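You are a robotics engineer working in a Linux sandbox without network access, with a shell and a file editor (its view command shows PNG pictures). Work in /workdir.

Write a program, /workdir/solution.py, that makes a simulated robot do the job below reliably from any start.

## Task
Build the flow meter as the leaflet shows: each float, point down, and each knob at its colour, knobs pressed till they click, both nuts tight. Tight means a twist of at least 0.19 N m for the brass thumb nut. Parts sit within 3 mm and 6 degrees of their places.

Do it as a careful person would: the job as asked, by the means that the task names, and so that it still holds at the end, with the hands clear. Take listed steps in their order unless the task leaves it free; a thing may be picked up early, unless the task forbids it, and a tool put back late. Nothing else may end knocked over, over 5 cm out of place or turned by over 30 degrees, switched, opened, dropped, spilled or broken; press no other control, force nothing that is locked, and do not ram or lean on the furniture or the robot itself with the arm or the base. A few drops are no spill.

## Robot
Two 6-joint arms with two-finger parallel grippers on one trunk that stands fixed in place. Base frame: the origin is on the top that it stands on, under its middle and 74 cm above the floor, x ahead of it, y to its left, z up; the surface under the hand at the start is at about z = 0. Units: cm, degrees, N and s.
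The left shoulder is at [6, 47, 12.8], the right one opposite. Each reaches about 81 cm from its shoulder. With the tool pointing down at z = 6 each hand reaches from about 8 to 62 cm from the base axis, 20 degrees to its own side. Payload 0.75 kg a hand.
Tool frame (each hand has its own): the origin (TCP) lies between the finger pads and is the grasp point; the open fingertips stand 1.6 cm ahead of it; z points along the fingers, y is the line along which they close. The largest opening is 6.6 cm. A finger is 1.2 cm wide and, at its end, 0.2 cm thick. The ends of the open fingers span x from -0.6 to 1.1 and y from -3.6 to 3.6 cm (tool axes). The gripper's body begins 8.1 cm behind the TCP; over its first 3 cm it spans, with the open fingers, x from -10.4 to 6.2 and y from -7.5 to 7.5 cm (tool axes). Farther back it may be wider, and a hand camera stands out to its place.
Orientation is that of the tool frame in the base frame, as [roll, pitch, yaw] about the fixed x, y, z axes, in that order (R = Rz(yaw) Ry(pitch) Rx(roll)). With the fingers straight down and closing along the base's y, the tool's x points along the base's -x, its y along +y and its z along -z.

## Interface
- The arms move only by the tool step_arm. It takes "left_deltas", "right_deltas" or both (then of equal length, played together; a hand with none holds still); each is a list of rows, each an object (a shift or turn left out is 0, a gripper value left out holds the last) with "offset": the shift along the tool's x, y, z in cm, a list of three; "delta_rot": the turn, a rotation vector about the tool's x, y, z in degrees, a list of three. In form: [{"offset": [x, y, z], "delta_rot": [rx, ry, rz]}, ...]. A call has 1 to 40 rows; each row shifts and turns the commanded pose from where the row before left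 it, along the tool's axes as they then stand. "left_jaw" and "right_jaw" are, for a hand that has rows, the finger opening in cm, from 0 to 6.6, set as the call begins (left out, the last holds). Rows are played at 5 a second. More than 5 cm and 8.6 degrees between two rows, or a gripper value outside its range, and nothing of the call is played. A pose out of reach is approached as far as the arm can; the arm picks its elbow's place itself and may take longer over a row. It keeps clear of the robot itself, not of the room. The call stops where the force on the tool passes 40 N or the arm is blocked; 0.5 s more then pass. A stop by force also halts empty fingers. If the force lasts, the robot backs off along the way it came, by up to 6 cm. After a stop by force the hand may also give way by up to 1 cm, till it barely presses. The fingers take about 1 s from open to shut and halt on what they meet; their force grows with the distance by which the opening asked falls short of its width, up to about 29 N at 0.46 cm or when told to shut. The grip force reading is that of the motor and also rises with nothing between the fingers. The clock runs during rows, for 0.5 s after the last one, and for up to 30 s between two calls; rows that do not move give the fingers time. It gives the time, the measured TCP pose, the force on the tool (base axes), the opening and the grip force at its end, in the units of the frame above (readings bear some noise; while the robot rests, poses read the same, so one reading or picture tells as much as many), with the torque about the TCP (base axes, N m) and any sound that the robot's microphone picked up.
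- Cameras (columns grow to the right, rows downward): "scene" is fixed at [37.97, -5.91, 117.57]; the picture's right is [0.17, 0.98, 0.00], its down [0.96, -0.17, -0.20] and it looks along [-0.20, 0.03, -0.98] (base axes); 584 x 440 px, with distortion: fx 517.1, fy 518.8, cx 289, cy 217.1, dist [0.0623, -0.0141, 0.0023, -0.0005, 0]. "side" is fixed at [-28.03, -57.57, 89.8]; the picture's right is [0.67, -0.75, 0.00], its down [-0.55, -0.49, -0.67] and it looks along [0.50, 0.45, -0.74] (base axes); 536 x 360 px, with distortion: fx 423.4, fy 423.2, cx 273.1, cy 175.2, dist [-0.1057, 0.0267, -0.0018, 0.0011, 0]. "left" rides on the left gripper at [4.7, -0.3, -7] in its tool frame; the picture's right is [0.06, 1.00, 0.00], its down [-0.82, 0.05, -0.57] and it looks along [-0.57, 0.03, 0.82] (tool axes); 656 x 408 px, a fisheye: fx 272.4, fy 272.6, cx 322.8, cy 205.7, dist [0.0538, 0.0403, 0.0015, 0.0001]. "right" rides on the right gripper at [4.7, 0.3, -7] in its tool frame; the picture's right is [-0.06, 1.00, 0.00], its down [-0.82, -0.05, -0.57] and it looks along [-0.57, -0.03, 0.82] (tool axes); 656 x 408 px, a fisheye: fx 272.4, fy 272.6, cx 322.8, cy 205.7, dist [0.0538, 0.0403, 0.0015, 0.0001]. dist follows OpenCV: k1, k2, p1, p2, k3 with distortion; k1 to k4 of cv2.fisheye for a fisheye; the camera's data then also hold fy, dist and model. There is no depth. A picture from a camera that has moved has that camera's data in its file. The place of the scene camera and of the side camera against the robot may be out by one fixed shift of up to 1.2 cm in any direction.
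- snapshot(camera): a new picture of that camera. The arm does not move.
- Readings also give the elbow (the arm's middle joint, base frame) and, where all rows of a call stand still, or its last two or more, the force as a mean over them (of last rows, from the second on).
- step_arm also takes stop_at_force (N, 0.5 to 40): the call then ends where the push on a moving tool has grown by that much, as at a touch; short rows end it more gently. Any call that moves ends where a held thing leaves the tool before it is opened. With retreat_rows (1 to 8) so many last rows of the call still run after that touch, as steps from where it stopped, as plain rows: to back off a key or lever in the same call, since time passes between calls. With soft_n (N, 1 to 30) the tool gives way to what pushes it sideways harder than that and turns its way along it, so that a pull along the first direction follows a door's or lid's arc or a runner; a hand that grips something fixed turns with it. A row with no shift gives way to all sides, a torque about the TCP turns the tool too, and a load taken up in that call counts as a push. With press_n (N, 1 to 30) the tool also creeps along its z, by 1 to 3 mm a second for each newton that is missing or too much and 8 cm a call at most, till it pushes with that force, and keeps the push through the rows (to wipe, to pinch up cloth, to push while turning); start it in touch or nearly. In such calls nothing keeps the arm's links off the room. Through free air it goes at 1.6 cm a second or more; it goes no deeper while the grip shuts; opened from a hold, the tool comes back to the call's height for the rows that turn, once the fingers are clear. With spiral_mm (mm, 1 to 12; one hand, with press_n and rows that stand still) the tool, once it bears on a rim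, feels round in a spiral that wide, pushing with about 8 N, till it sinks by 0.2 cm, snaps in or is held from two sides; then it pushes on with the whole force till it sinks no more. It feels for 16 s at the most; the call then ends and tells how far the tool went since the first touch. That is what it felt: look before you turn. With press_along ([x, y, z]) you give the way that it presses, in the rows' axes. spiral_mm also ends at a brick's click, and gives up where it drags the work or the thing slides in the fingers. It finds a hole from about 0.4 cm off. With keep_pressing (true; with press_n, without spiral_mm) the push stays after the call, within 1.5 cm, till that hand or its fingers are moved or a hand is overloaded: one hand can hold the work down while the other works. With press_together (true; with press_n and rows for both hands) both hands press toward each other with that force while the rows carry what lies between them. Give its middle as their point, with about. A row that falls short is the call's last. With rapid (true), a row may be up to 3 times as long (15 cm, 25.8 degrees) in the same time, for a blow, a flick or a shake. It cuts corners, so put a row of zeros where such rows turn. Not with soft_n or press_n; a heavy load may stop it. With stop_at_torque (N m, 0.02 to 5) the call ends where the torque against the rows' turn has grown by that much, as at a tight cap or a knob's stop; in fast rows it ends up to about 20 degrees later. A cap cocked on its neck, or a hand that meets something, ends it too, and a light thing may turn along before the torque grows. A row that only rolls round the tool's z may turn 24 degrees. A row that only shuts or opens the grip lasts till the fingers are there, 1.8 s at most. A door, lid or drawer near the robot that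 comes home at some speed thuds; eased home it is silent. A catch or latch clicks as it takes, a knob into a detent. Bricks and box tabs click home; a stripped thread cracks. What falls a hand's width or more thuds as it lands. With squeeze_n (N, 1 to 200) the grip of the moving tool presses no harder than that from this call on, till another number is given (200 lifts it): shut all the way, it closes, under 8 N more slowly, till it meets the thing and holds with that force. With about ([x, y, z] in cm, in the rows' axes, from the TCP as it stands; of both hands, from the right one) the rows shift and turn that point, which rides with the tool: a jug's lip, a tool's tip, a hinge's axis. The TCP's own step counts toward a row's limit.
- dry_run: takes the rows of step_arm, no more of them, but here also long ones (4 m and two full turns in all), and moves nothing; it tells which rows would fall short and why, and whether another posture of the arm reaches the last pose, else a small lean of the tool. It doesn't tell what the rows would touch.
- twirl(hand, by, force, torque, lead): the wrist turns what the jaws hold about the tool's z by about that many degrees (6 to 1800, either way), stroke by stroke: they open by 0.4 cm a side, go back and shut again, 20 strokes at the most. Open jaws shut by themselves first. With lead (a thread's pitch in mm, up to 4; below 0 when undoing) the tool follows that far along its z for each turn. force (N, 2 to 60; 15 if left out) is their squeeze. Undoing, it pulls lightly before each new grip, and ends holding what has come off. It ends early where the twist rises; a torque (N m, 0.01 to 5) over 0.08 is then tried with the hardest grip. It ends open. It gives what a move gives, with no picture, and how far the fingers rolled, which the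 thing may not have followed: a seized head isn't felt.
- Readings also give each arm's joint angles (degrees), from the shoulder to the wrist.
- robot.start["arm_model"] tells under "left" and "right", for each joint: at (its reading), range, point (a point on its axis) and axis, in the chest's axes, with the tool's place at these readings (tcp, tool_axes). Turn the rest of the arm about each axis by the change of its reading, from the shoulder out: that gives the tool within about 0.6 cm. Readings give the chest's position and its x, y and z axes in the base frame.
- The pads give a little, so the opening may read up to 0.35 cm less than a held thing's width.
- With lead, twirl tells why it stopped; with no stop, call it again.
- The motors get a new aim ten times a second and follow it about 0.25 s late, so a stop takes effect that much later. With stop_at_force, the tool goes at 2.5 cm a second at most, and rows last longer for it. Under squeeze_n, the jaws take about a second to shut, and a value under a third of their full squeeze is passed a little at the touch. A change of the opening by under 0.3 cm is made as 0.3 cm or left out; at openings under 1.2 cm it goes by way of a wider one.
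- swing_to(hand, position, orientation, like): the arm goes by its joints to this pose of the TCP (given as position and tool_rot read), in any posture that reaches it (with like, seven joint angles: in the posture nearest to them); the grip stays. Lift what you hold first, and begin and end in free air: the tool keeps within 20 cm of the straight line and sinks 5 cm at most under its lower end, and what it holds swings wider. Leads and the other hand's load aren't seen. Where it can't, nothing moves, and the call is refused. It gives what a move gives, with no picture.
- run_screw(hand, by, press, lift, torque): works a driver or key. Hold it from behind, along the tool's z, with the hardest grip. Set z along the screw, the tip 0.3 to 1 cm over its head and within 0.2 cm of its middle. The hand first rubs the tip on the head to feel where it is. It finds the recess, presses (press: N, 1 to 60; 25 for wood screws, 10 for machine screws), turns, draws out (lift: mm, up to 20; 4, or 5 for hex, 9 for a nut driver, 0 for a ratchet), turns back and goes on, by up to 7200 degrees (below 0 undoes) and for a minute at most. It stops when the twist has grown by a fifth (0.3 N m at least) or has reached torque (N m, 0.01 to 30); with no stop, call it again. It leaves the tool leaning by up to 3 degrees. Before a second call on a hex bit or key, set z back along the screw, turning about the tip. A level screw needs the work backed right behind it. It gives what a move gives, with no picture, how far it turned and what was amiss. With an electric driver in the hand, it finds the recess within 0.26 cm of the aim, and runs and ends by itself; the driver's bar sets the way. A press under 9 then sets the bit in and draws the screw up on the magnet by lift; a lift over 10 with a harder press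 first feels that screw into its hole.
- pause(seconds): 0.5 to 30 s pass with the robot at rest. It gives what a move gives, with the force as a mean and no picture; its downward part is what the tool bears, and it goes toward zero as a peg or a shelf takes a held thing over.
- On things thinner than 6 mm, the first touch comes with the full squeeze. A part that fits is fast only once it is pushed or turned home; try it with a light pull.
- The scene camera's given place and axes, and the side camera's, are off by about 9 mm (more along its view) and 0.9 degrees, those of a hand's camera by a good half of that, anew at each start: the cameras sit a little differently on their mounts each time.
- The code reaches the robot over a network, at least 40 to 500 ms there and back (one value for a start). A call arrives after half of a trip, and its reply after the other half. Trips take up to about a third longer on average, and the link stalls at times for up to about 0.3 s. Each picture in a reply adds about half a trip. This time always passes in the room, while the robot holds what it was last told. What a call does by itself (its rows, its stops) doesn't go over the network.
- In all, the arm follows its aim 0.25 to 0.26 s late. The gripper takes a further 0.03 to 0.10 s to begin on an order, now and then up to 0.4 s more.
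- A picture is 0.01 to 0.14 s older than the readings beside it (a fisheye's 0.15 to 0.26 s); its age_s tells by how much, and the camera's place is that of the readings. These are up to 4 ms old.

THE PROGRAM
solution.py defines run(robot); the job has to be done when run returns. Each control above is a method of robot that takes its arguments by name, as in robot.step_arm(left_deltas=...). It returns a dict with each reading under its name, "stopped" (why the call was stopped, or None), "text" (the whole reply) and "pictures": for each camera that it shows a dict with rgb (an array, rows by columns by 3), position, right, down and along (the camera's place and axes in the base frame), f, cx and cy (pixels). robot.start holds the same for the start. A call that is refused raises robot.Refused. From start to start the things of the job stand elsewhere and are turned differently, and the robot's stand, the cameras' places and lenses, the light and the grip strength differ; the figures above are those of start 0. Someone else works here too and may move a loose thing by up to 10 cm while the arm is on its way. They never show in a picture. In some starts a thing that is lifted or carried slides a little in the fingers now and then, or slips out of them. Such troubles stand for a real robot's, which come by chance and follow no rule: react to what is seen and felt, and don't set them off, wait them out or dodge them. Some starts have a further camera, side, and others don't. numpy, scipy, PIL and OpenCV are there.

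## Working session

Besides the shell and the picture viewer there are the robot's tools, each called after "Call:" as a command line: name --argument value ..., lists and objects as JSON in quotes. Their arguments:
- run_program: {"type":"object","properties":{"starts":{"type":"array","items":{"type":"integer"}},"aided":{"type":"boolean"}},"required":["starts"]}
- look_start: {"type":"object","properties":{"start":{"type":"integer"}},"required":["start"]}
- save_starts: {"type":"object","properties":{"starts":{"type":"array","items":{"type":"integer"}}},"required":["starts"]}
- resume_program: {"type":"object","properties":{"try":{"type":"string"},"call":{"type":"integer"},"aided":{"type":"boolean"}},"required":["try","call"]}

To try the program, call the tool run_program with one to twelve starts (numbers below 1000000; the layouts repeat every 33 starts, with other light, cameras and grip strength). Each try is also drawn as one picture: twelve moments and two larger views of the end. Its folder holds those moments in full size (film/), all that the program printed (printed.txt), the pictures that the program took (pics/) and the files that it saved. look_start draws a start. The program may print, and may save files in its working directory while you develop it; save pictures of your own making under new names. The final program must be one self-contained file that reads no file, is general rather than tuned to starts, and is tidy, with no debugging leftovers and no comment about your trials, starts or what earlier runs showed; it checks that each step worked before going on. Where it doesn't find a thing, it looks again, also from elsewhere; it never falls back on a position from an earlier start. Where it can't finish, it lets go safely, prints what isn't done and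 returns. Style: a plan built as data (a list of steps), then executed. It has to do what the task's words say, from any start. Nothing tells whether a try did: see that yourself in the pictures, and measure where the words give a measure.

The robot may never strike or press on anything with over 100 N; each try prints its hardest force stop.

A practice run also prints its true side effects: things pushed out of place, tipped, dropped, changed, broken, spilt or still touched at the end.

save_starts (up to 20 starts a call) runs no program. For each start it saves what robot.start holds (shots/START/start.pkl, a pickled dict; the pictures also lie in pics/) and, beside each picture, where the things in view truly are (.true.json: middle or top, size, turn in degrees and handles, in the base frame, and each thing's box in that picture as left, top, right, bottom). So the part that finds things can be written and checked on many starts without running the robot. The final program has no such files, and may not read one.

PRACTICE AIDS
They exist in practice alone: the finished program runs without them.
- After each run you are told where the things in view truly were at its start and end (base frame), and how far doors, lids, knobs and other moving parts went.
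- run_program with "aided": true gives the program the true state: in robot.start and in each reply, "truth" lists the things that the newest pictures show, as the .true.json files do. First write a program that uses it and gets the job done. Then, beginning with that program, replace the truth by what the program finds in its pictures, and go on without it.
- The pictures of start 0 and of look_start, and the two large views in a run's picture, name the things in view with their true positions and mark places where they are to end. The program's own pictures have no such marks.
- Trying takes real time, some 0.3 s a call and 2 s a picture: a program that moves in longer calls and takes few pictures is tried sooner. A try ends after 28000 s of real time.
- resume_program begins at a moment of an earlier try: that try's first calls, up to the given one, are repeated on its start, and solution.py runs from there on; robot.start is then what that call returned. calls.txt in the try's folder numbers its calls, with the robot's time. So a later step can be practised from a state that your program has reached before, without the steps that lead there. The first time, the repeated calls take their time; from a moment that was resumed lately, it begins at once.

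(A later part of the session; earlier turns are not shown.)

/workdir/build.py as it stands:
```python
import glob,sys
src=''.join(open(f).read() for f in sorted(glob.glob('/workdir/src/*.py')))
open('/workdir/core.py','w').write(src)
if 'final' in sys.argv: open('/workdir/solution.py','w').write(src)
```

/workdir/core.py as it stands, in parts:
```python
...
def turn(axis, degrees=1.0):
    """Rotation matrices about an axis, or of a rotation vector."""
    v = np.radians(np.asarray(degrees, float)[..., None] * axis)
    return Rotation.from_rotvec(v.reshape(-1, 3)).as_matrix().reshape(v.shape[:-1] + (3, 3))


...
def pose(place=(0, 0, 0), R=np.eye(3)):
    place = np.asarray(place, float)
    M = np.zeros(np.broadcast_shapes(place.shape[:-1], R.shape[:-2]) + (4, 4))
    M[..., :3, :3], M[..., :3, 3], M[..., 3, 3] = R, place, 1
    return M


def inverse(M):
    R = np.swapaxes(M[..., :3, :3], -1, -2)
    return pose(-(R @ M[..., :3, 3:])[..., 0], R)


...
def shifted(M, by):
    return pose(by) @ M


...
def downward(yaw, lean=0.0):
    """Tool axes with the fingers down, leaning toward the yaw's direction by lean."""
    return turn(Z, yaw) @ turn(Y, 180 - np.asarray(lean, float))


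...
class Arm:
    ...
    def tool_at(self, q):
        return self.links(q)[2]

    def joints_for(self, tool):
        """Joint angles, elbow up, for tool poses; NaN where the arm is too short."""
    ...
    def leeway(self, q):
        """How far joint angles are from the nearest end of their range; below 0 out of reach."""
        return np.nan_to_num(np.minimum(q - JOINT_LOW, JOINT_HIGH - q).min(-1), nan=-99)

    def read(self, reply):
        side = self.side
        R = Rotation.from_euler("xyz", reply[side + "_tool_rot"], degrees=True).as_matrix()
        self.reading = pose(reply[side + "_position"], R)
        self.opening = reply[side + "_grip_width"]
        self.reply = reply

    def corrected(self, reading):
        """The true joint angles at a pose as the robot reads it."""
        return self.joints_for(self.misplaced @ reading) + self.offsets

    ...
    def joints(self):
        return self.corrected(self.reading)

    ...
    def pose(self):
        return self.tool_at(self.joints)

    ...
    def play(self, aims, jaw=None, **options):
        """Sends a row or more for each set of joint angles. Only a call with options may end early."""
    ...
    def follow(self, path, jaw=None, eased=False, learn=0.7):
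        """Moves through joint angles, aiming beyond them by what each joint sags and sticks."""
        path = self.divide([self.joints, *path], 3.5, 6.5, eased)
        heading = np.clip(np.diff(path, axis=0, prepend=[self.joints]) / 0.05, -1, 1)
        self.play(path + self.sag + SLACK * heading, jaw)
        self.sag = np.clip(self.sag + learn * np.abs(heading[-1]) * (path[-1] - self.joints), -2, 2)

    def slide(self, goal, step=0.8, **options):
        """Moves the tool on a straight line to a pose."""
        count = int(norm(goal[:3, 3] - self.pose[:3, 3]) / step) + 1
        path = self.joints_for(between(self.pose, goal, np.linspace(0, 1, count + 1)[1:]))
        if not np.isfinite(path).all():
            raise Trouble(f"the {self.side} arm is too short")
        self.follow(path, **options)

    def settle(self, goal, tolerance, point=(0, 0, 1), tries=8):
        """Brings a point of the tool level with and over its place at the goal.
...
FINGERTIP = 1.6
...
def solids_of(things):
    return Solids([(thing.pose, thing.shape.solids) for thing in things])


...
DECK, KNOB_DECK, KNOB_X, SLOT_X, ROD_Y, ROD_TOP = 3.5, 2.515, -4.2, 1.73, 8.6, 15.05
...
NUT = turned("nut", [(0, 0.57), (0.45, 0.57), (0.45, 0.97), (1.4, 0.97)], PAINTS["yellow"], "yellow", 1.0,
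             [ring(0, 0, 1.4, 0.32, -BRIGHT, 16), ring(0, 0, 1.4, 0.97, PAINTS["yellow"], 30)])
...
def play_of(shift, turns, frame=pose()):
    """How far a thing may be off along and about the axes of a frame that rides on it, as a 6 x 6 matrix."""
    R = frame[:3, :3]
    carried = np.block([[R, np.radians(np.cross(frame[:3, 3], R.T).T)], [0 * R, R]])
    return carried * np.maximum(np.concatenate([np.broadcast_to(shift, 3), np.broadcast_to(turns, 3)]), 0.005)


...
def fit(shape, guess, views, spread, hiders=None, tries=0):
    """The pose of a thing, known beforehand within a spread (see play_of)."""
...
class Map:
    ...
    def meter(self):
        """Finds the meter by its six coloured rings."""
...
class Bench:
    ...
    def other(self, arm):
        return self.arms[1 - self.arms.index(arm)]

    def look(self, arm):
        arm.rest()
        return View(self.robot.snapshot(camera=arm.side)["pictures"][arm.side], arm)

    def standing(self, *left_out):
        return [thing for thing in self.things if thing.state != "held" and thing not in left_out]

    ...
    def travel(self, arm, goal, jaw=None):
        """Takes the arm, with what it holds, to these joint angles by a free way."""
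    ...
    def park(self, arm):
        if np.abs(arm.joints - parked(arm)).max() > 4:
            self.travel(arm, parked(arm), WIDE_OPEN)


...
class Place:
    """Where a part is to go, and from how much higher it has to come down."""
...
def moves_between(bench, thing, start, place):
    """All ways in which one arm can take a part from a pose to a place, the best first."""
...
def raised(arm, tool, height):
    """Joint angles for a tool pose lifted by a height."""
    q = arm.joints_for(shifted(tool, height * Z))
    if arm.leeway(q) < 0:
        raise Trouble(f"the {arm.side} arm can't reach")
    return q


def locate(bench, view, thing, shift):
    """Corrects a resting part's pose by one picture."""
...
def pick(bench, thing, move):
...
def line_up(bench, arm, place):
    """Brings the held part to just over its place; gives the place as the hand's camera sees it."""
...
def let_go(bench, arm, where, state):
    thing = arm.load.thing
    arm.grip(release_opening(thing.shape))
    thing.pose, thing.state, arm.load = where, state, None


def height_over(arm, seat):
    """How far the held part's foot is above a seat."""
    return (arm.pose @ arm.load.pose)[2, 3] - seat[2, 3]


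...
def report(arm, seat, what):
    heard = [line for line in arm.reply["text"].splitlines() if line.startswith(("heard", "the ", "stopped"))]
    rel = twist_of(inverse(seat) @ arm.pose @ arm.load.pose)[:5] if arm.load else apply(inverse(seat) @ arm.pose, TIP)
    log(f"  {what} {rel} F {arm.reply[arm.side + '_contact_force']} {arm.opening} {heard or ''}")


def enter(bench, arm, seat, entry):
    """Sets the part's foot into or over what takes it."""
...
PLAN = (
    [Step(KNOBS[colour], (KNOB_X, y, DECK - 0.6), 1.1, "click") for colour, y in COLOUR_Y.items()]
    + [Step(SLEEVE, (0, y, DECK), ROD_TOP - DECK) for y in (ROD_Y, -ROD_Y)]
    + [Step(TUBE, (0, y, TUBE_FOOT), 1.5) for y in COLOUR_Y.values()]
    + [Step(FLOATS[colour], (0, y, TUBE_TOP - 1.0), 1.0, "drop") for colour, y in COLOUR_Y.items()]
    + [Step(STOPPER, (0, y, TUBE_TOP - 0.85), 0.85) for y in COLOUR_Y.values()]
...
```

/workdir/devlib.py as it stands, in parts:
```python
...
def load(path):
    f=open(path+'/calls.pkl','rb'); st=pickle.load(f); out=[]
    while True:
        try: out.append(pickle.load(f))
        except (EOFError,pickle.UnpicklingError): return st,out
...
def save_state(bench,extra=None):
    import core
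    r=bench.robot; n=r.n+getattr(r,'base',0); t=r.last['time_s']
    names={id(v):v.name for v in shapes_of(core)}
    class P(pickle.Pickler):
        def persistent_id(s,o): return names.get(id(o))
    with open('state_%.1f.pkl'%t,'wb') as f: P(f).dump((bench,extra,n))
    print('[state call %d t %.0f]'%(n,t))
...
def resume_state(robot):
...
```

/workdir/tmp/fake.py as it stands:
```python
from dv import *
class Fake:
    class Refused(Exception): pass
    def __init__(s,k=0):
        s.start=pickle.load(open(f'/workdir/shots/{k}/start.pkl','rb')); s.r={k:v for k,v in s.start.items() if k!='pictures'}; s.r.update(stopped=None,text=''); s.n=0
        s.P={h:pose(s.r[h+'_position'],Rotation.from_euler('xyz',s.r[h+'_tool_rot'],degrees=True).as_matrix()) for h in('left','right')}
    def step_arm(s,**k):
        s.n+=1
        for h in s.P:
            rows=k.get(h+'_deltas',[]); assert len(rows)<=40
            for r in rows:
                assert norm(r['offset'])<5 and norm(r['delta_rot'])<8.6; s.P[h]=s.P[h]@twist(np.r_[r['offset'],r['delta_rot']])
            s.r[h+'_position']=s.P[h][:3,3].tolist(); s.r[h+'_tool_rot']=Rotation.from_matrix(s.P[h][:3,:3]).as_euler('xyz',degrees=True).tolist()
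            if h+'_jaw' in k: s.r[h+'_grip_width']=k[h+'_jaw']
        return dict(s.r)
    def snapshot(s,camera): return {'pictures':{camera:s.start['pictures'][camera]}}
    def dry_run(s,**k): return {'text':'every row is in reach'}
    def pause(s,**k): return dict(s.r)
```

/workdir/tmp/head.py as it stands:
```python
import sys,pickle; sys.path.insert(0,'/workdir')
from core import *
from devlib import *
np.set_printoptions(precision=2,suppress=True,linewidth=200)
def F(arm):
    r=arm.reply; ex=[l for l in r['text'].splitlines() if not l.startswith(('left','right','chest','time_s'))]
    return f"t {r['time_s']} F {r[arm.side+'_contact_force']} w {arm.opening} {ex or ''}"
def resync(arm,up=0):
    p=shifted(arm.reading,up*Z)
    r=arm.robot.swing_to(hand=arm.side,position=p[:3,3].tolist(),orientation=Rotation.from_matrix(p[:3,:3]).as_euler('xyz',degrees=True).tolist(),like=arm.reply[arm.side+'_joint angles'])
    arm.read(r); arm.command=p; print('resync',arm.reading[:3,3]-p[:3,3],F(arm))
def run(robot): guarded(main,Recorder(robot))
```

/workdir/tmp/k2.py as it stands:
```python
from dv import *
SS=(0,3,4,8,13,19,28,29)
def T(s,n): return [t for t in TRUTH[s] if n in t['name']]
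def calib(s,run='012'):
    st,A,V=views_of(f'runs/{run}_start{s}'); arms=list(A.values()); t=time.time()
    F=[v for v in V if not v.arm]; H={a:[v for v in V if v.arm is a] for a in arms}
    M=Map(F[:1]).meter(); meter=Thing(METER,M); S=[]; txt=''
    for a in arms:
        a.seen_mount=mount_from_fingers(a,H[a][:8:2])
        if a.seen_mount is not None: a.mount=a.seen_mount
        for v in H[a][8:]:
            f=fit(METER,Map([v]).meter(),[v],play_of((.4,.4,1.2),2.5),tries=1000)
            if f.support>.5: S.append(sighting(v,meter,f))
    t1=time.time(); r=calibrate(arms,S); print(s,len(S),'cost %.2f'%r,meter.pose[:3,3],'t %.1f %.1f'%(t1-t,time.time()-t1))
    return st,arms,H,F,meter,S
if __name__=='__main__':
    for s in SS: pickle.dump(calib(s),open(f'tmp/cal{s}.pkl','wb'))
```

```bash
cd /workdir && cat tmp/c.py tmp/mont.py tmp/dv.py tmp/p1.py; ls runs/017_start0 runs/017_start0/pics | head -60; cat runs/017_start0/printed.txt | cut -c1-330
```

```text
from dv import *
st,calls=load('runs/'+sys.argv[1]); a=int(sys.argv[2]); b=int(sys.argv[3]); 
for i,(n,kw,r) in enumerate(calls):
    if a<=i+1<=b:
        h='left' if 'left_deltas' in kw or kw.get('hand')=='left' else 'right' if 'right_deltas' in kw or kw.get('hand')=='right' else None
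        if isinstance(r,str) or not h: print(i+1,n,r if isinstance(r,str) else ''); continue
        extra=[l for l in r['text'].splitlines() if not l.startswith(('left','right','chest','time_s'))]
        print(i+1,n,len(kw.get(h+'_deltas',[])),{k:v for k,v in kw.items() if 'deltas' not in k},r.get('time_s'),r.get(h+'_position'),r.get(h+'_contact_force'),r.get(h+'_grip_width'),*extra)
import cv2, sys, numpy as np
# usage: mont.py out cols scale files...
out=sys.argv[1]; cols=int(sys.argv[2]); sc=float(sys.argv[3]); fs=sys.argv[4:]
ims=[]
for f in fs:
    crop=None
    if ':' in f:
        f,c=f.split(':'); crop=list(map(int,c.split(',')))
    im=cv2.imread(f)
    if crop: im=im[crop[1]:crop[3],crop[0]:crop[2]]
    im=cv2.resize(im,None,fx=sc,fy=sc,interpolation=cv2.INTER_CUBIC if sc>1 else cv2.INTER_AREA)
    cv2.putText(im,f.split('/')[-1][:-4],(3,14),0,0.5,(0,255,255),1)
    ims.append(im)
H=max(i.shape[0] for i in ims); W=max(i.shape[1] for i in ims)
ims=[cv2.copyMakeBorder(i,0,H-i.shape[0],0,W-i.shape[1],0) for i in ims]
while len(ims)%cols: ims.append(np.zeros_like(ims[0]))
cv2.imwrite(out,np.vstack([np.hstack(ims[i:i+cols]) for i in range(0,len(ims),cols)]))
import sys,pickle,time; sys.path.insert(0,'/workdir'); sys.path.insert(0,'/workdir/tmp')
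from core import *
import core
from devlib import *
from plot import *
np.set_printoptions(precision=2,suppress=True,linewidth=220)
class St:
    def __init__(s,st): s.start=st
def views_of(path):
    st,calls=load(path); A={h:Arm(St(st),h) for h in('left','right')}; V=[]
    for i,(n,kw,r) in enumerate(calls):
        if isinstance(r,str): continue
        if n=='snapshot':
            c=kw['camera']; v=View(r['pictures'][c],A.get(c)); v.call=i+1; v.truth=r.get('truth'); V.append(v)
        elif 'left_position' in r:
            for a in A.values(): a.read(r)
    return st,A,V
def show(view,items,sc=2,crop=None,hiders=None,gamma=1,label=''):
    im=cv2.resize(np.uint8(255*(view.rgb[:,:,::-1]/255)**gamma),None,fx=sc,fy=sc,interpolation=cv2.INTER_CUBIC); allu=[]
    for (sh,wh),col in zip(items,[(255,0,255),(0,255,255),(255,255,0)]*20):
        e=visible_edges(sh,wh,view,hiders); uv=view.project(apply(wh,e[:,:3])); allu+=list(uv)
        for u in uv: cv2.circle(im,tuple(np.round(((u+.5)*sc-.5)*8).astype(int)),7,col,-1,cv2.LINE_AA,3)
    if crop:
        c=np.mean(allu,0) if allu else np.array(view.rgb.shape[1::-1])/2
        im=cv2.getRectSubPix(im,(int(crop[0]*sc),int(crop[1]*sc)),tuple(np.round(c*sc).tolist()))
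    cv2.putText(im,label,(3,14),0,.5,(0,255,255)); return im
TRUTH={s:list(t.values()) if isinstance(t,dict) else t for s,t in pickle.load(open('/workdir/tmp/allt.pkl','rb')).items()}
def shape_fit(model,p,obs,sp,rounds=4,reaches=(4,2.5,1.6,1.6,1.6,1.6,1.6,1.6),own=True,verbose=True):
    """obs: list of groups [prior pose, spread, pose, [(view, world->cam matrix)...]]; model(p,view)->Shape"""
    p=np.array(p,float); p0=p.copy(); n=len(p)
    for rd in range(rounds):
        H=np.diag(1/np.square(sp)); g=H@(p0-p); keep=[]; rs=[]; ws=[]
        for o in obs:
            JJ=[];rr=[];ww=[]
            for v,C in o[3]:
                tc=C@o[2]; eye=inverse(tc)[:3,3]
                def ed(q):
                    s=model(q,v); return s.edges if s.profile is None else np.vstack([s.edges,s.silhouette(eye)])
                E=ed(p); vis=model(p,v).outline(eye); m=(np.abs(E[:,None,:3]-vis[None,:,:3]).sum(-1)<1e-9).any(1)
                P=apply(tc,E[:,:3]); m&=v.within(v.pixels(P))&(P[:,2]>0)
                if own: m&=~v.behind_fingers(P,0.08)
                if len(o)>4 and o[4] is not None: m&=~hidden(o[4],apply(o[2],E[:,:3]),inverse(C)[:3,3],0.05)
                if m.sum()<5: continue
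                e=E[m]; uv,nm=edge_pixels(e,tc,v); off,stg=find_edges(v,uv,nm,e[:,9:],reaches[rd])
                sl=1e3*((v.pixels(apply(tc,e[:,None,:3]+1e-3*np.eye(3)))-uv[:,None])*nm[:,None]).sum(-1)
                Jp=[]
                for i in range(n):
                    E2=ed(p+1e-5*np.eye(n)[i]); Jp.append(((E2[m,:3]-e[:,:3])*sl).sum(1)/1e-5 if len(E2)==len(E) else np.zeros(len(e)))
                JJ.append(np.c_[sl,np.radians(np.cross(e[:,:3],sl)),np.array(Jp).T]); rr.append(off); ww.append(stg/(1+(off/(.5*reaches[rd]))**2)**2)
            if not JJ: continue
            J=np.vstack(JJ); r=np.concatenate(rr); w=np.concatenate(ww); rs.append(r); ws.append(w); N=J.T@(J*w[:,None]); b=J.T@(w*r)
            Pr=np.diag(1/np.square(np.maximum(o[1],1e-4))); A=N[:6,:6]+Pr; bb=b[:6]-Pr@twist_of(inverse(o[0])@o[2]); B=N[:6,6:]
            H=H+N[6:,6:]-B.T@np.linalg.solve(A,B); g=g+b[6:]-B.T@np.linalg.solve(A,bb); keep.append((o,A,B,bb))
        d=np.linalg.solve(H,g); p=p+d
        for o,A,B,bb in keep: o[2]=o[2]@twist(np.linalg.solve(A,bb-B@d))
        r=np.concatenate(rs); w=np.concatenate(ws)
    if verbose: print('rms',np.sqrt((w*r*r).sum()/w.sum()).round(3),'support',w.mean().round(2),'\np ',p.round(3).tolist(),'\nsd',(.3*np.sqrt(np.diag(np.linalg.inv(H)))).round(3).tolist())
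    return p
def old_views(path):
    st,log=pickle.load(open(path+'/log.pkl','rb')); A={h:Arm(St(st),h) for h in('left','right')}; V=[]
    for l in log:
        if l[0]=='pic': A[l[1]].read(l[3]); V.append(View(l[2],A[l[1]]))
    return st,A,V
from fake import *
from k2 import T
def truth_bench(s):
    b=Bench(Fake(s)); st=b.robot.start; v=View(st['pictures']['scene'])
    import os
    f=f'/workdir/tmp/lay{s}.pkl'
    if not os.path.exists(f):
        B=pickle.load(open('/workdir/tmp/bases.pkl','rb'))[s]; m=Map([v]); lf=m.leaflet(); m.leave_out([Thing(LEAFLET,lf)])
        pickle.dump((B,lf,[x for x in m.blobs('yellow',7)]),open(f,'wb'))
    B,lf,yb=pickle.load(open(f,'rb')); xy=np.array(B[:3,3][:2] if np.shape(B)==(4,4) else B[:2],float)
    b.meter=Thing(METER,flat(round((xy[0]-2)/5)*5+2,round(xy[1]/5)*5,0))
    t=T(s,'tube'); A=flat(*np.mean([x['centre'][:2] for x in t],0),0,t[0]['yaw']+90); t=T(s,'sleeve'); B=flat(*np.mean([x['centre'][:2] for x in t],0),0,t[0]['yaw']+90); t=T(s,'bar')[0]; C=flat(*t['centre'][:2],0,t['yaw']+90)
    racks=[Thing(TUBE_RACK,A),Thing(SLEEVE_RACK,B)]
    b.things=[b.meter,*racks,*contents(racks[0]),*contents(racks[1]),Thing(BAR,C,'loose')]
    if 36<lf[0,3]<56: b.things.append(Thing(LEAFLET,lf))
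    for t in TRUTH[s]:
        n=t['name'].split(); sh={'knob':KNOBS.get(n[0]),'float':FLOATS.get(n[0]),'stopper':STOPPER}.get(n[-1])
        if sh: b.things.append(Thing(sh,pose(t['centre'],turn(Z,t['yaw'])@turn(Y,t.get('tilt',0)))@pose(-sh.middle),'loose'))
    yb=[x for x in yb if x[1]<b.meter.pose[1,3]+5 and solids_of(b.things+[b.fixed]).distance(x+.9*Z,3)>.8][:2]
    b.things+=[Thing(NUT,pose(x),'loose') for x in yb]
    return b
if __name__=='__main__':
  for s in map(int,sys.argv[1:]):
    b=truth_bench(s); t0=time.time(); out=''
    for st in PLAN:
        pl=Place(b.meter.pose@pose(st.seat),st.entry); c=[t for t in b.things if t.shape is st.shape and t.state!='placed']
        if not c: out+=' ?'; continue
        ms=[(t,moves_between(b,t,t.pose,pl)) for t in c]; t,m=min(ms,key=lambda x:x[1][0].cost if x[1] else 999)
        out+=' '+st.shape.name.split()[-1][:2]+(':%s%.0f/%.0f'%(m[0].arm.side[0].upper(),180-tilt_of(m[0].place.pose@inverse(m[0].grip)),m[0].cost) if m else ':NONE'+('p' if not any(np.isfinite(pick_costs(b,a,t,t.pose)).any() for a in b.arms) else ''))
        t.pose=pl.pose if st.finish!='drop' else shifted(pl.pose,-7*Z); t.state='placed'
    print(s,b.meter.pose[:2,3].astype(int),out,'%.0fs'%(time.time()-t0),flush=True)
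runs/017_start0:
calls.pkl
calls.txt
film
film.png
pics
printed.txt
solution.py
state_1033.7.pkl
state_1244.5.pkl

runs/017_start0/pics:
720_right.json
720_right.png
723_right.json
723_right.png
727_right.json
727_right.png
733_right.json
733_right.png
736_right.json
736_right.png
744_right.json
744_right.png
759_left.json
759_left.png
765_left.json
765_left.png
769_left.json
769_left.png
772_left.json
772_left.png
775_left.json
775_left.png
778_left.json
778_left.png
781_left.json
781_left.png
785_right.json
785_right.png
790_right.json
790_right.png
795_right.json
795_right.png
798_right.json
798_right.png
806_right.json
806_right.png
812_right.json
812_right.png
815_right.json
815_right.png
819_right.json
819_right.png
823_right.json
823_right.png
826_right.json
826_right.png
829_right.json
829_right.png
resumed (np.float64(0.25), '/workdir/runs/016_start0/state_982.1.pkl')
[('head bar', [32.0, 0.0, 12.7])]
nut right
  in [ 0.07 -0.02  0.89 -0.25 -0.27] F [6.2, 10.9, 1.4] 1.85 
[state call 701 t 1034]
  nut 0.57/49 [-0.05 -0.03 -0.08 -0.01  0.03 -0.  ]
  twirl [0.13 0.23 1.24] [  1.25   0.65 164.92] ['time_s: 1125.4', 'fingers rolled: 273.0', 'strokes: 5'] 6.6 [0.05, -0.01, 0.06]
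  nut 0.70 [-0.03  8.59 14.06]
  twirl [0.04 0.7  2.47] [-0.99  0.22 59.89] ['time_s: 1192.5', 'fingers rolled: 0.0', 'strokes: 2', 'stopped: the twist at the wrist rose to the torque asked for'] 6.55 [0.07, 0.01, -0.07]
  nut 0.66 [ 0.02  8.49 14.13]
  twirl [0.23 1.23 2.47] [-1.43  0.93 59.48] ['time_s: 1195.9', 'fingers rolled: 0.0', 'strokes: 0', 'stopped: the grip shut on nothing'] 3.35 [-0.04, -0.07, -0.06]
  nut 0.50 [ 0.05  8.61 14.19]
  twirl [0.38 2.76 2.46] [-1.77  1.13 58.29] ['time_s: 1199.5', 'fingers rolled: 0.0', 'strokes: 0', 'stopped: the jaws are shut, and hold nothing'] 0.0 [-0.05, -0.05, -0.05]
  nut 0.53 [ 0.05  8.61 14.19]
  twirl [0.39 2.76 2.47] [-1.77  1.13 58.29] ['time_s: 1203.0', 'fingers rolled: 0.0', 'strokes: 0', 'stopped: the jaws are shut, and hold nothing'] 0.0 [-0.01, -0.01, -0.03]
  nut 0.51 [ 0.05  8.61 14.18]
nut right
  in [ 0.04 -0.03  0.86  0.05 -0.18] F [1.2, 4.2, 3.1] 1.86 
[state call 747 t 1244]
  nut 0.68/58 [-0.09 -0.02 -0.07  0.01  0.01 -0.  ]
  twirl [-0.18  0.02 -0.5 ] [  0.14   0.68 149.43] ['time_s: 1321.9', 'fingers rolled: 331.0', 'strokes: 8'] 3.03 [-0.07, -0.03, 0.05]
  nut 0.72 [ 0.07 -8.59 14.04]
  twirl [-0.1  -0.01  0.13] [  0.66   0.12 147.4 ] ['time_s: 1390.1', 'fingers rolled: 601.0', 'strokes: 8'] 3.01 [0.07, -0.04, 0.06]
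  nut 0.67 [ 0.1  -8.64 13.84]
  twirl [-0.07 -0.01  0.26] [  1.73   0.29 157.33] ['time_s: 1463.3', 'fingers rolled: 550.0', 'strokes: 9'] 3.06 [-0.02, -0.03, 0.1]
  nut 0.72 [ 0.07 -8.62 13.69]
  twirl [-0.12  0.03  0.19] [ 0.72  1.28 28.59] ['time_s: 1507.0', 'fingers rolled: 218.0', 'strokes: 5', 'stopped: it turns too hard, or the strokes slip, at about 0.18 N m'] 3.06 [-0.09, -0.04, -0.05]
  nut 0.77 [ 0.06 -8.53 13.58]
  twirl [-0.04 -0.03  0.52] [  3.72  -0.35 171.62] ['time_s: 1581.1', 'fingers rolled: 253.0', 'strokes: 5'] 6.57 [0.09, 0.0, 0.05]
  nut 0.79 [ 0.06 -8.66 13.55]
```

View /workdir/runs/017_start0/film.png

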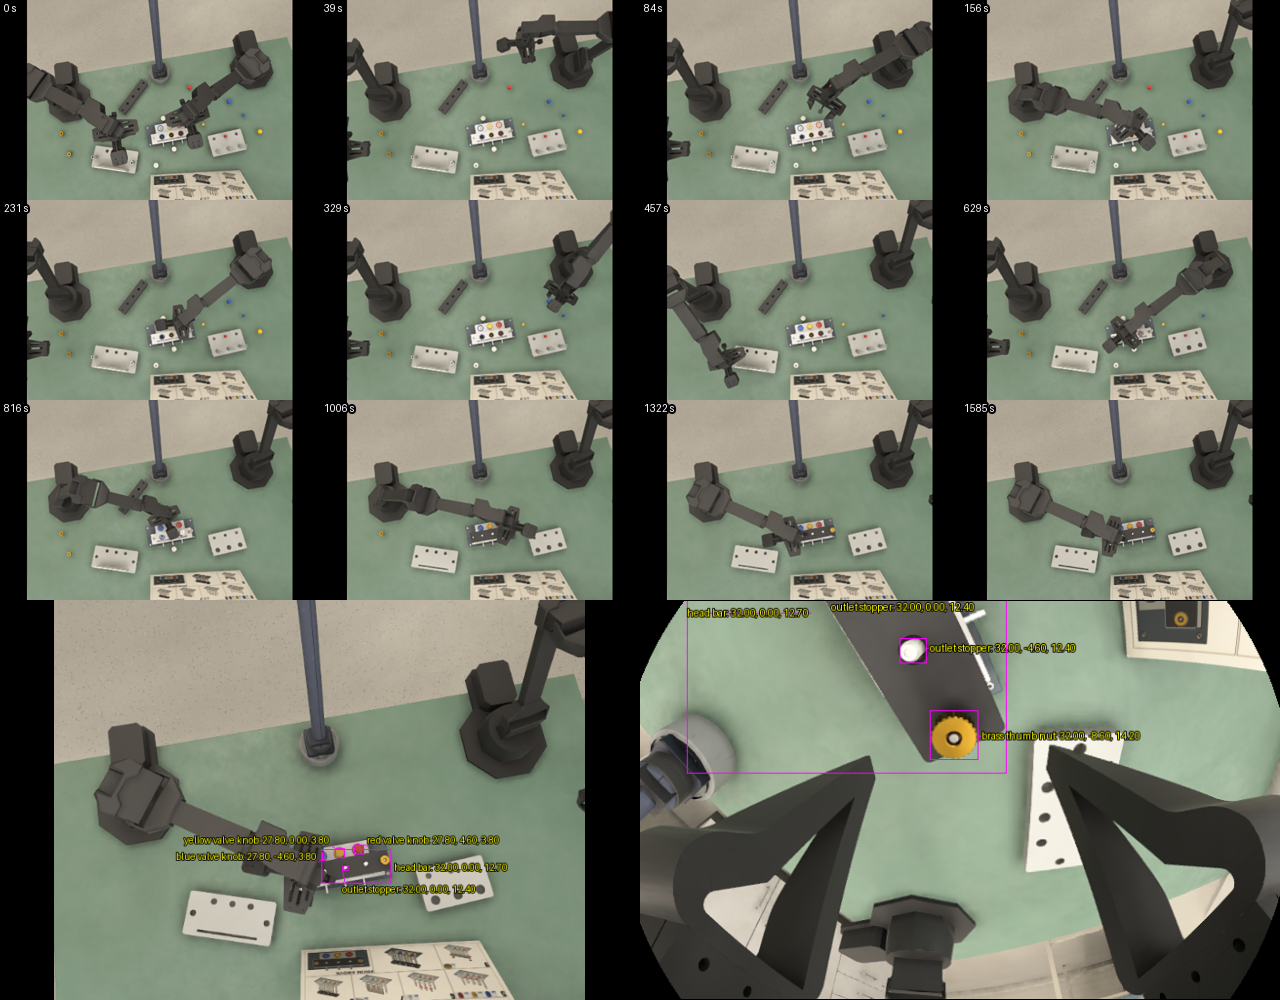

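```bash
cd /workdir && python3 tmp/c.py 017_start0 30 170 | grep -i twirl | cut -c1-330; python3 - <<'E'
import sys; sys.path.insert(0,'/workdir')
from devlib import *
st,calls=load('runs/017_start0')
for n,kw,r in calls:
    if n=='twirl': print(r['text']); print(r.keys()); break
E
python3 tmp/mont.py tmp/m.png 3 0.65 runs/017_start0/pics/{765_left,769_left,772_left,812_right,815_right,819_right,823_right,826_right,829_right}.png
```

```text
41 twirl 0 {'hand': 'left', 'by': 720, 'force': 15, 'torque': 0.25, 'lead': 1} 1125.4 [32.24, 9.65, 15.25] [1.8, -2.2, 0.7] 6.6 fingers rolled: 273.0 strokes: 5
44 twirl 0 {'hand': 'left', 'by': 720, 'force': 15, 'torque': 0.25, 'lead': 1} 1192.5 [32.69, 9.81, 14.0] [1.1, -2.4, 0.3] 6.55 fingers rolled: 0.0 strokes: 2 stopped: the twist at the wrist rose to the torque asked for
47 twirl 0 {'hand': 'left', 'by': 720, 'force': 15, 'torque': 0.25, 'lead': 1} 1195.9 [33.05, 10.23, 14.0] [0.4, 3.1, -0.8] 3.35 fingers rolled: 0.0 strokes: 0 stopped: the grip shut on nothing
50 twirl 0 {'hand': 'left', 'by': 720, 'force': 15, 'torque': 0.25, 'lead': 1} 1199.5 [34.29, 11.11, 14.01] [5.4, 3.6, 1.2] 0.0 fingers rolled: 0.0 strokes: 0 stopped: the jaws are shut, and hold nothing
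53 twirl 0 {'hand': 'left', 'by': 720, 'force': 15, 'torque': 0.25, 'lead': 1} 1203.0 [34.28, 11.12, 14.0] [4.5, 3.4, 1.5] 0.0 fingers rolled: 0.0 strokes: 0 stopped: the jaws are shut, and hold nothing
86 twirl 0 {'hand': 'right', 'by': 720, 'force': 15, 'torque': 0.25, 'lead': 1} 1321.9 [32.07, -9.05, 17.09] [0.4, 1.0, 0.7] 3.03 fingers rolled: 331.0 strokes: 8
89 twirl 0 {'hand': 'right', 'by': 720, 'force': 15, 'torque': 0.25, 'lead': 1} 1390.1 [32.06, -9.13, 16.45] [0.0, 0.0, -0.1] 3.01 fingers rolled: 601.0 strokes: 8
92 twirl 0 {'hand': 'right', 'by': 720, 'force': 15, 'torque': 0.25, 'lead': 1} 1463.3 [32.05, -9.16, 16.33] [-0.3, 0.5, 0.0] 3.06 fingers rolled: 550.0 strokes: 9
95 twirl 0 {'hand': 'right', 'by': 720, 'force': 15, 'torque': 0.25, 'lead': 1} 1507.0 [32.04, -9.1, 16.4] [1.5, 2.3, 0.6] 3.06 fingers rolled: 218.0 strokes: 5 stopped: it turns too hard, or the strokes slip, at about 0.18 N m
98 twirl 0 {'hand': 'right', 'by': 720, 'force': 15, 'torque': 0.25, 'lead': 1} 1581.1 [32.05, -9.2, 16.08] [3.0, 2.8, 0.2] 6.57 fingers rolled: 253.0 strokes: 5
time_s: 1125.4
left_position: [32.24, 9.65, 15.25]
left_tool_rot: [179.8, 3.2, -47.0]
left_contact_force: [1.8, -2.2, 0.7]
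left_mean force: [2.29, -2.34, 0.46]
left_wrist_torque: [0.05, -0.01, 0.06]
left_grip_width: 6.6
left_gripper_force: 0.0
left_joint angles: [54.6, 22.2, 0.0, 73.8, 0.6, 87.1, -172.5]
left_elbow: [15.79, 33.3, 38.3]
right_position: [28.08, -50.59, 25.81]
right_tool_rot: [177.1, -0.4, 167.5]
right_contact_force: [0.9, 0.7, -0.7]
right_mean force: [0.09, 0.1, 0.07]
right_wrist_torque: [-0.04, 0.02, -0.03]
right_grip_width: 6.55
right_gripper_force: 0.1
right_joint angles: [-11.8, -25.1, 0.0, 108.8, 2.9, 96.7, 1.0]
right_elbow: [-1.19, -45.51, 42.51]
chest position: [-0.0, -0.01, 12.81]
chest axes: [[1.0, 0.0, 0.0], [0.0, 1.0, 0.0], [0.0, 0.0, 1.0]]
fingers rolled: 273.0
strokes: 5
dict_keys(['stopped', 'text', 'time_s', 'left_position', 'left_tool_rot', 'left_contact_force', 'left_mean force', 'left_wrist_torque', 'left_grip_width', 'left_gripper_force', 'left_joint angles', 'left_elbow', 'right_position', 'right_tool_rot', 'right_contact_force', 'right_mean force', 'right_wrist_torque', 'right_grip_width', 'right_gripper_force', 'right_joint angles', 'right_elbow', 'chest position', 'chest axes', 'fingers rolled', 'strokes', 'truth', 'pictures'])
```

View /workdir/tmp/m.png

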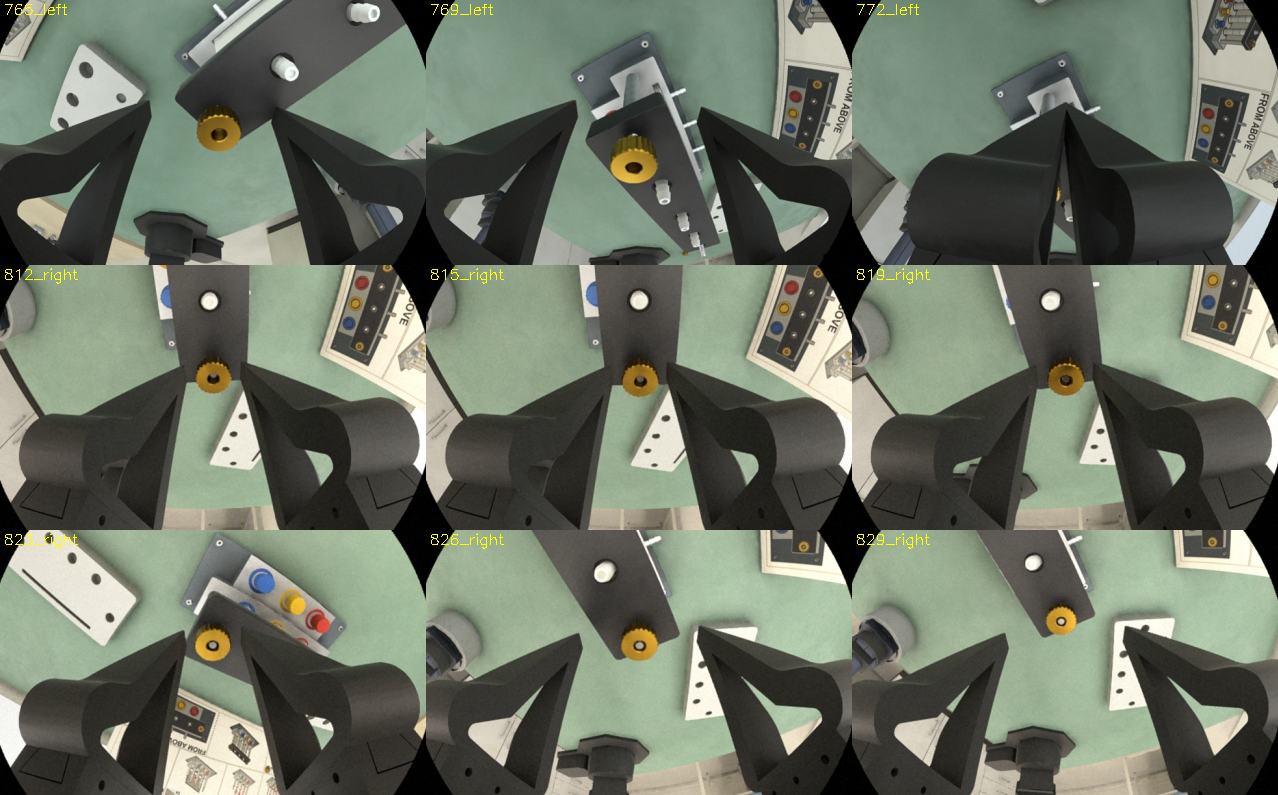

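```bash
cd /workdir
cat tmp/head.py > solution.py; cat >> solution.py <<'E'
def tq(arm): return arm.reply[arm.side+'_wrist_torque'][2]
def nutz(b,arm,nut):
    view=b.look(arm); f=fit(NUT,nut.pose,[view],play_of((0.1,0.1,0.4),0.5),solids_of(b.standing(nut)),300)
    tr=[t['centre'][2] for t in b.robot.last.get('truth',[]) if 'nut' in t['name'] and abs(t['centre'][1]-nut.pose[1,3])<2]
    return f"nut {f.support:.2f} {f.pose[:3,3]-b.meter.pose[:3,3]} {tr}"
def tight(b,nut,torque):
    grip=inverse(pose((0,0,FINGERTIP),downward(0)))
    y=np.sign((inverse(b.meter.pose)@nut.pose)[1,3])*ROD_Y
    base=b.meter.pose@pose((0,y,14.15))
    arm=max(b.arms,key=lambda a:a.leeway(a.joints_for(base@pose(R=turn(Z,a.outward*-60))@inverse(grip))*[1,1,1,1,1,0]))
    b.park(b.other(arm))
    q=arm.joints_for(base@inverse(grip)); q[5]=-140; goal=arm.tool_at(q)
    b.travel(arm,raised(arm,goal,2.5),3.0)
    seen=locate(b,b.look(arm),nut,0.15); goal[:2,3]=seen[:2,3]; print(arm.side,q,goal[:3,3])
    arm.slide(goal,step=0.4)
    for k in range(9):
        arm.settle(goal,0.08)
        arm.grip(0); w=arm.opening; q0=arm.corrected(arm.command); a0=arm.joints[5]
        down=arm.joints_for(shifted(arm.pose,-0.12*Z))-arm.joints
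        why=arm.play([q0+down+[0,0,0,0,0,280]],stop_at_torque=torque)
        print(k,'w',w,'rolled %.0f'%(arm.joints[5]-a0),'lag %.2f'%(arm.corrected(arm.command)[5]-arm.joints[5]),'tq',tq(arm),arm.pose[:3,3]-goal[:3,3],F(arm))
        if why:
            for j in range(4):
                arm.play([arm.corrected(arm.command)+[0,0,0,0,0,4]]); print('   more','rolled %.1f'%(arm.joints[5]-a0),'lag %.2f'%(arm.corrected(arm.command)[5]-arm.joints[5]),'tq',tq(arm),F(arm))
                if abs(tq(arm))>0.36: break
        arm.grip(3.0); print('   ',nutz(b,arm,nut))
        if why: break
        arm.follow([arm.joints_for(goal)])
    arm.slide(shifted(arm.pose,2.5*Z))
def main(robot):
    b,k0=resume_state(robot)
    for nut in sorted([t for t in b.things if t.shape is NUT],key=lambda t:t.pose[1,3]): tight(b,nut,0.2)
E
python3 build.py
```

```text
(no output)
```

Call:
resume_program --try "017_start0" --call 747 --aided true

```text
start 0: the program ran to its end; ended at 1449 s after 0 calls; force stops 0; side effects: none; picture: runs/018_start0/film.png
truly, at the start (base frame, cm): flow tube middle [42.6, 31.1, 5.1], turned -87.0 degrees; red float middle [37.0, 25.4, 2.6], turned -87.0 degrees; outlet stopper middle [44.4, -9.7, 2.3], turned -124.0 degrees; flow tube middle [42.8, 25.6, 5.1], turned -87.0 degrees; yellow float middle [29.6, 16.3, 1.1], turned 28.0 degrees; outlet stopper middle [38.6, 0.1, 2.3], turned 101.0 degrees; flow tube middle [43.1, 20.1, 5.1], turned -87.0 degrees; blue float middle [28.8, 37.0, 1.1], turned -122.0 degrees; outlet stopper middle [23.2, -2.4, 2.3], turned 104.0 degrees; spacer sleeve middle [41.0, -19.9, 4.9], turned -109.0 degrees; spacer sleeve middle [35.4, -36.6, 4.9], turned -109.0 degrees; backing plate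 middle [41.8, -29.5, 5.3], turned -109.0 degrees; head bar middle [9.6, -15.2, 0.8], turned 134.0 degrees; red valve knob middle [10.0, 13.8, 0.9], turned 45.0 degrees; yellow valve knob middle [37.6, 42.5, 0.9], turned -62.0 degrees; blue valve knob middle [20.6, 31.7, 0.9], turned 165.0 degrees
truly, at the end (base frame, cm): flow tube middle [32.0, 0.0, 6.5], turned -120.0 degrees; red float middle [31.9, 4.6, 3.1], turned -88.0 degrees; outlet stopper middle [32.0, 4.6, 12.4], turned -109.0 degrees; flow tube middle [32.0, 4.6, 6.5], turned -120.0 degrees; outlet stopper middle [32.0, -4.6, 12.4], turned -170.0 degrees; flow tube middle [32.0, -4.6, 6.5], turned -111.0 degrees; outlet stopper middle [32.0, 0.0, 12.4], turned 149.0 degrees; spacer sleeve middle [32.0, 8.6, 7.7], turned -96.0 degrees; spacer sleeve middle [32.0, -8.6, 7.7], turned -54.0 degrees; backing plate middle [33.8, 0.0, 7.1], turned -90.0 degrees; head bar middle [32.0, 0.0, 12.7], turned 90.0 degrees; red valve knob middle [27.8, 4.6, 3.8], turned 45.0 degrees; yellow valve knob middle [27.8, 0.0, 3.8], turned -136.0 degrees; blue valve knob middle [27.8, -4.6, 3.8], turned 138.0 degrees; brass thumb nut middle [32.0, -8.6, 14.8], turned 10.0 degrees; brass thumb nut middle [32.0, 8.6, 14.6], turned -17.0 degrees
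resumed None
CRASH File "solution.py", line 43, in main | b,k0=resume_state(robot) | File "/workdir/devlib.py", line 65, in resume_state | print('resumed',best); b,e=read_state(best[1],robot) | TypeError: 'NoneType' object is not subscriptable
```

```bash
cd /workdir && head -5 runs/017_start0/calls.txt; grep -n -E "twirl" runs/017_start0/calls.txt | cut -c1-150; awk 'NR>=690 && NR<=735' runs/017_start0/calls.txt | cut -c1-100; wc -l runs/016_start0/calls.txt
```

```text
1 4.0 s step_arm
2 10.1 s step_arm
3 11.8 s step_arm
4 12.9 s pause
5 13.1 s snapshot
708:708 1125.4 s twirl
711:711 1192.5 s twirl
714:714 1195.9 s twirl
717:717 1199.5 s twirl
720:720 1203.0 s twirl
753:753 1321.9 s twirl
756:756 1390.1 s twirl
759:759 1463.3 s twirl
762:762 1507.0 s twirl
765:765 1581.1 s twirl
690 1019.3 s snapshot
691 1020.7 s step_arm
692 1022.0 s step_arm
693 1023.3 s step_arm
694 1024.5 s step_arm
695 1025.9 s step_arm
696 1027.2 s step_arm
697 1028.4 s step_arm
698 1029.7 s step_arm
699 1031.0 s step_arm
700 1032.1 s step_arm
701 1033.7 s step_arm
702 1042.0 s step_arm
703 1047.9 s step_arm
704 1049.0 s pause
705 1049.2 s snapshot
706 1051.4 s step_arm
707 1052.7 s step_arm
708 1125.4 s twirl
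709 1126.6 s pause
710 1126.7 s snapshot
711 1192.5 s twirl
712 1193.6 s pause
713 1193.8 s snapshot
714 1195.9 s twirl
715 1197.0 s pause
716 1197.2 s snapshot
717 1199.5 s twirl
718 1200.6 s pause
719 1200.8 s snapshot
720 1203.0 s twirl
721 1204.2 s pause
722 1204.3 s snapshot
723 1205.7 s step_arm
724 1206.9 s pause
725 1207.1 s snapshot
726 1214.2 s step_arm
727 1217.1 s step_arm
728 1218.2 s pause
729 1218.4 s snapshot
730 1220.2 s step_arm
731 1221.7 s step_arm
732 1223.0 s step_arm
733 1224.1 s pause
734 1224.2 s snapshot
735 1225.6 s step_arm
704 runs/016_start0/calls.txt
```

```bash
cd /workdir && awk 'NR>=740 && NR<=754' runs/017_start0/calls.txt | cut -c1-100; echo; awk 'NR>=696 && NR<=704 || NR>=716 && NR<=726|| NR>=744' runs/018_start0/calls.txt | cut -c1-100; ls runs/018_start0 runs/018_start0/pics | head -30
```

```text
740 1236.9 s step_arm
741 1238.0 s pause
742 1238.2 s snapshot
743 1239.5 s step_arm
744 1240.7 s step_arm
745 1242.0 s step_arm
746 1243.0 s step_arm
747 1244.5 s step_arm
748 1245.6 s step_arm
749 1246.7 s pause
750 1246.9 s snapshot
751 1248.9 s step_arm
752 1250.1 s step_arm
753 1321.9 s twirl
754 1323.1 s pause

696 1027.2 s step_arm
697 1028.4 s step_arm
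698 1029.7 s step_arm
699 1030.9 s step_arm
700 1032.0 s step_arm
701 1033.4 s step_arm
702 1041.7 s step_arm
703 1047.6 s step_arm
704 1048.7 s pause
716 1269.1 s snapshot
717 1342.2 s twirl
718 1343.3 s pause
719 1343.5 s snapshot
720 1413.4 s twirl
721 1414.5 s pause
722 1414.7 s snapshot
723 1416.0 s step_arm
724 1417.2 s pause
725 1417.4 s snapshot
726 1418.5 s step_arm
744 1445.0 s step_arm
745 1446.3 s step_arm
746 1447.4 s step_arm
747 1448.8 s step_arm
runs/018_start0:
calls.pkl
calls.txt
error.txt
film
film.png
printed.txt
solution.pyls: cannot access 'runs/018_start0/pics': No such file or directory
```

```bash
cd /workdir && python3 - <<'E'
s=open('solution.py').read()
s=s[:s.index("    for nut in sorted")]+'''    tight(b,[t for t in b.things if t.shape is NUT and t.state=='placed'][0],0.2)
    st=PLAN[-1]; pl=Place(b.meter.pose@pose(st.seat),st.entry); c=[t for t in b.things if t.shape is st.shape and t.state!='placed']
    t,m=min([(t,m) for t in c for m in moves_between(b,t,t.pose,pl)[:1]],key=lambda x:x[1].cost); arm=m.arm
    import core; core.log=lambda t:None
    pick(b,t,m); seat=line_up(b,arm,m.place); enter(b,arm,seat,st.entry); core.log=print
    report(arm,seat,'in'); let_go(b,arm,shifted(seat,height_over(arm,seat)*Z),'placed'); arm.slide(shifted(arm.pose,3*Z)); save_state(b,99)
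    tight(b,t,0.2)
'''
open('solution.py','w').write(s)
E
```

```text
(no output)
```

Call:
resume_program --try "017_start0" --call 701 --aided true

```text
start 0: the program ran to its end; ended at 1518 s after 204 calls; force stops 0; side effects: none; picture: runs/019_start0/film.png
truly, at the start (base frame, cm): flow tube middle [42.6, 31.1, 5.1], turned -87.0 degrees; red float middle [37.0, 25.4, 2.6], turned -87.0 degrees; outlet stopper middle [44.4, -9.7, 2.3], turned -124.0 degrees; flow tube middle [42.8, 25.6, 5.1], turned -87.0 degrees; yellow float middle [29.6, 16.3, 1.1], turned 28.0 degrees; outlet stopper middle [38.6, 0.1, 2.3], turned 101.0 degrees; flow tube middle [43.1, 20.1, 5.1], turned -87.0 degrees; blue float middle [28.8, 37.0, 1.1], turned -122.0 degrees; outlet stopper middle [23.2, -2.4, 2.3], turned 104.0 degrees; spacer sleeve middle [41.0, -19.9, 4.9], turned -109.0 degrees; spacer sleeve middle [35.4, -36.6, 4.9], turned -109.0 degrees; backing plate middle [41.8, -29.5, 5.3], turned -109.0 degrees; head bar middle [9.6, -15.2, 0.8], turned 134.0 degrees; red valve knob middle [10.0, 13.8, 0.9], turned 45.0 degrees; yellow valve knob middle [37.6, 42.5, 0.9], turned -62.0 degrees; blue valve knob middle [20.6, 31.7, 0.9], turned 165.0 degrees
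truly, at the end (base frame, cm): flow tube middle [32.0, 0.0, 6.5], turned -120.0 degrees; flow tube middle [32.0, 4.6, 6.5], turned -120.0 degrees; flow tube middle [32.0, -4.6, 6.5], turned -111.0 degrees; outlet stopper middle [32.0, 0.0, 12.4], turned 149.0 degrees; spacer sleeve middle [32.0, 8.6, 7.7], turned -95.0 degrees; spacer sleeve middle [32.0, -8.6, 7.7], turned -54.0 degrees; backing plate middle [33.8, 0.0, 7.1], turned -90.0 degrees; head bar middle [32.0, 0.0, 12.7], turned 90.0 degrees; red valve knob middle [27.8, 4.6, 3.8], turned 45.0 degrees; yellow valve knob middle [27.8, 0.0, 3.8], turned -136.0 degrees; blue valve knob middle [27.8, -4.6, 3.8], turned 138.0 degrees; brass thumb nut middle [32.0, -8.6, 14.2], turned -14.0 degrees; brass thumb nut middle [32.0, 8.6, 14.2], turned 148.0 degrees; outlet holder middle [38.0, -28.3, 1.1], turned -108.0 degrees; flow meter leaflet middle [60.4, 6.7, 13.3], turned -97.0 degrees; flow tube holder middle [39.6, 25.7, 1.1], turned -87.0 degrees
0.07 -0.17] t 1169.3 F [2.3, -2.0, 3.3] w 1.84 
    nut 0.66 [-0.01  8.54 13.76] [14.4]
5 w 1.88 rolled 280 lag -1.02 tq 0.1 [ 0.12  0.09 -0.09] t 1194.5 F [0.8, -1.8, 4.5] w 1.88 
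    nut 0.65 [ 0.01  8.54 13.71] [14.4]
6 w 1.88 rolled 280 lag -1.37 tq 0.12 [ 0.09  0.12 -0.16] t 1221.1 F [-0.2, -0.3, 2.4] w 1.88 
    nut 0.67 [-0.02  8.55 13.62] [14.3]
7 w 1.84 rolled 228 lag 0.00 tq -0.16 [ 0.16  0.24 -0.19] t 1245.8 F [0.9, 0.1, 0.6] w 1.85 ['stopped in row 29 (left hand): the torque grew by the amount asked; the commanded pose is now the measured one']
   more rolled 230.0 lag 1.61 tq 0.29 t 1246.7 F [-0.6, 1.3, -2.4] w 1.85 
   more rolled 233.9 lag 1.73 tq 0.29 t 1247.6 F [2.9, -4.5, 6.4] w 1.86 
   more rolled 238.2 lag 1.45 tq 0.21 t 1248.6 F [0.5, -0.1, 0.0] w 1.83 
   more rolled 242.0 lag 1.57 tq 0.24 t 1249.5 F [1.3, 1.7, -4.0] w 1.8 
    nut 0.69 [-0.01  8.51 13.57] [14.2]
  in [ 0.06 -0.01  0.86 -0.01 -0.33] F [1.0, 1.7, 1.6] 1.86 
[state call 814 t 1293]
  nut 0.59/50 [ 0.08 -0.14 -0.06 -0.01 -0.02  0.  ]
right [  55.06   21.63   73.55    0.02   84.77 -140.  ] [32.83 -8.65 15.79]
0 w 1.89 rolled 280 lag -0.07 tq 0.08 [-0.13  0.17 -0.15] t 1314.6 F [2.4, 2.7, 6.6] w 1.89 
    nut 0.73 [ 0.09 -8.7  14.01] [14.8]
1 w 1.84 rolled 280 lag -0.50 tq 0.11 [-0.14  0.11 -0.12] t 1341.3 F [-0.8, -1.2, 0.8] w 1.84 
    nut 0.71 [ 0.1  -8.68 13.95] [14.7]
2 w 1.84 rolled 280 lag -0.79 tq 0.11 [-0.12  0.1   0.08] t 1367.8 F [1.8, 1.3, 5.2] w 1.85 
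    nut 0.70 [ 0.06 -8.67 13.88] [14.6]
3 w 1.89 rolled 280 lag -0.98 tq 0.07 [-0.14  0.01 -0.21] t 1390.8 F [0.9, 0.7, 1.2] w 1.89 
    nut 0.69 [ 0.08 -8.67 13.83] [14.5]
4 w 1.87 rolled 279 lag -1.16 tq 0.11 [-0.13  0.12 -0.03] t 1416.3 F [1.5, 2.0, 6.4] w 1.86 
    nut 0.72 [ 0.09 -8.66 13.71] [14.4]
5 w 1.85 rolled 280 lag -1.66 tq 0.09 [-0.13  0.08 -0.14] t 1440.3 F [2.3, 2.0, 3.2] w 1.84 
    nut 0.72 [ 0.08 -8.65 13.67] [14.4]
6 w 1.89 rolled 280 lag -1.99 tq 0.1 [-0.13  0.08 -0.04] t 1465.7 F [0.4, -0.6, 0.8] w 1.89 
    nut 0.71 [ 0.08 -8.62 13.58] [14.3]
7 w 1.88 rolled 279 lag -1.65 tq 0.47 [-0.18  0.57 -0.16] t 1494.1 F [3.6, 5.6, 1.2] w 1.76 
    nut 0.69 [ 0.08 -8.62 13.56] [14.2]
8 w 1.84 rolled 43 lag 0.00 tq -0.36 [ 0.41 -0.28 -0.05] t 1513.4 F [0.2, 0.6, -0.5] w 1.74 ['stopped in row 7 (right hand): the torque grew by the amount asked; the commanded pose is now the measured one']
   more rolled 45.1 lag 1.98 tq 0.47 t 1514.3 F [-2.3, -3.3, -3.3] w 1.74 
    nut 0.72 [-0.05 -8.59 13.55] [14.2]
```

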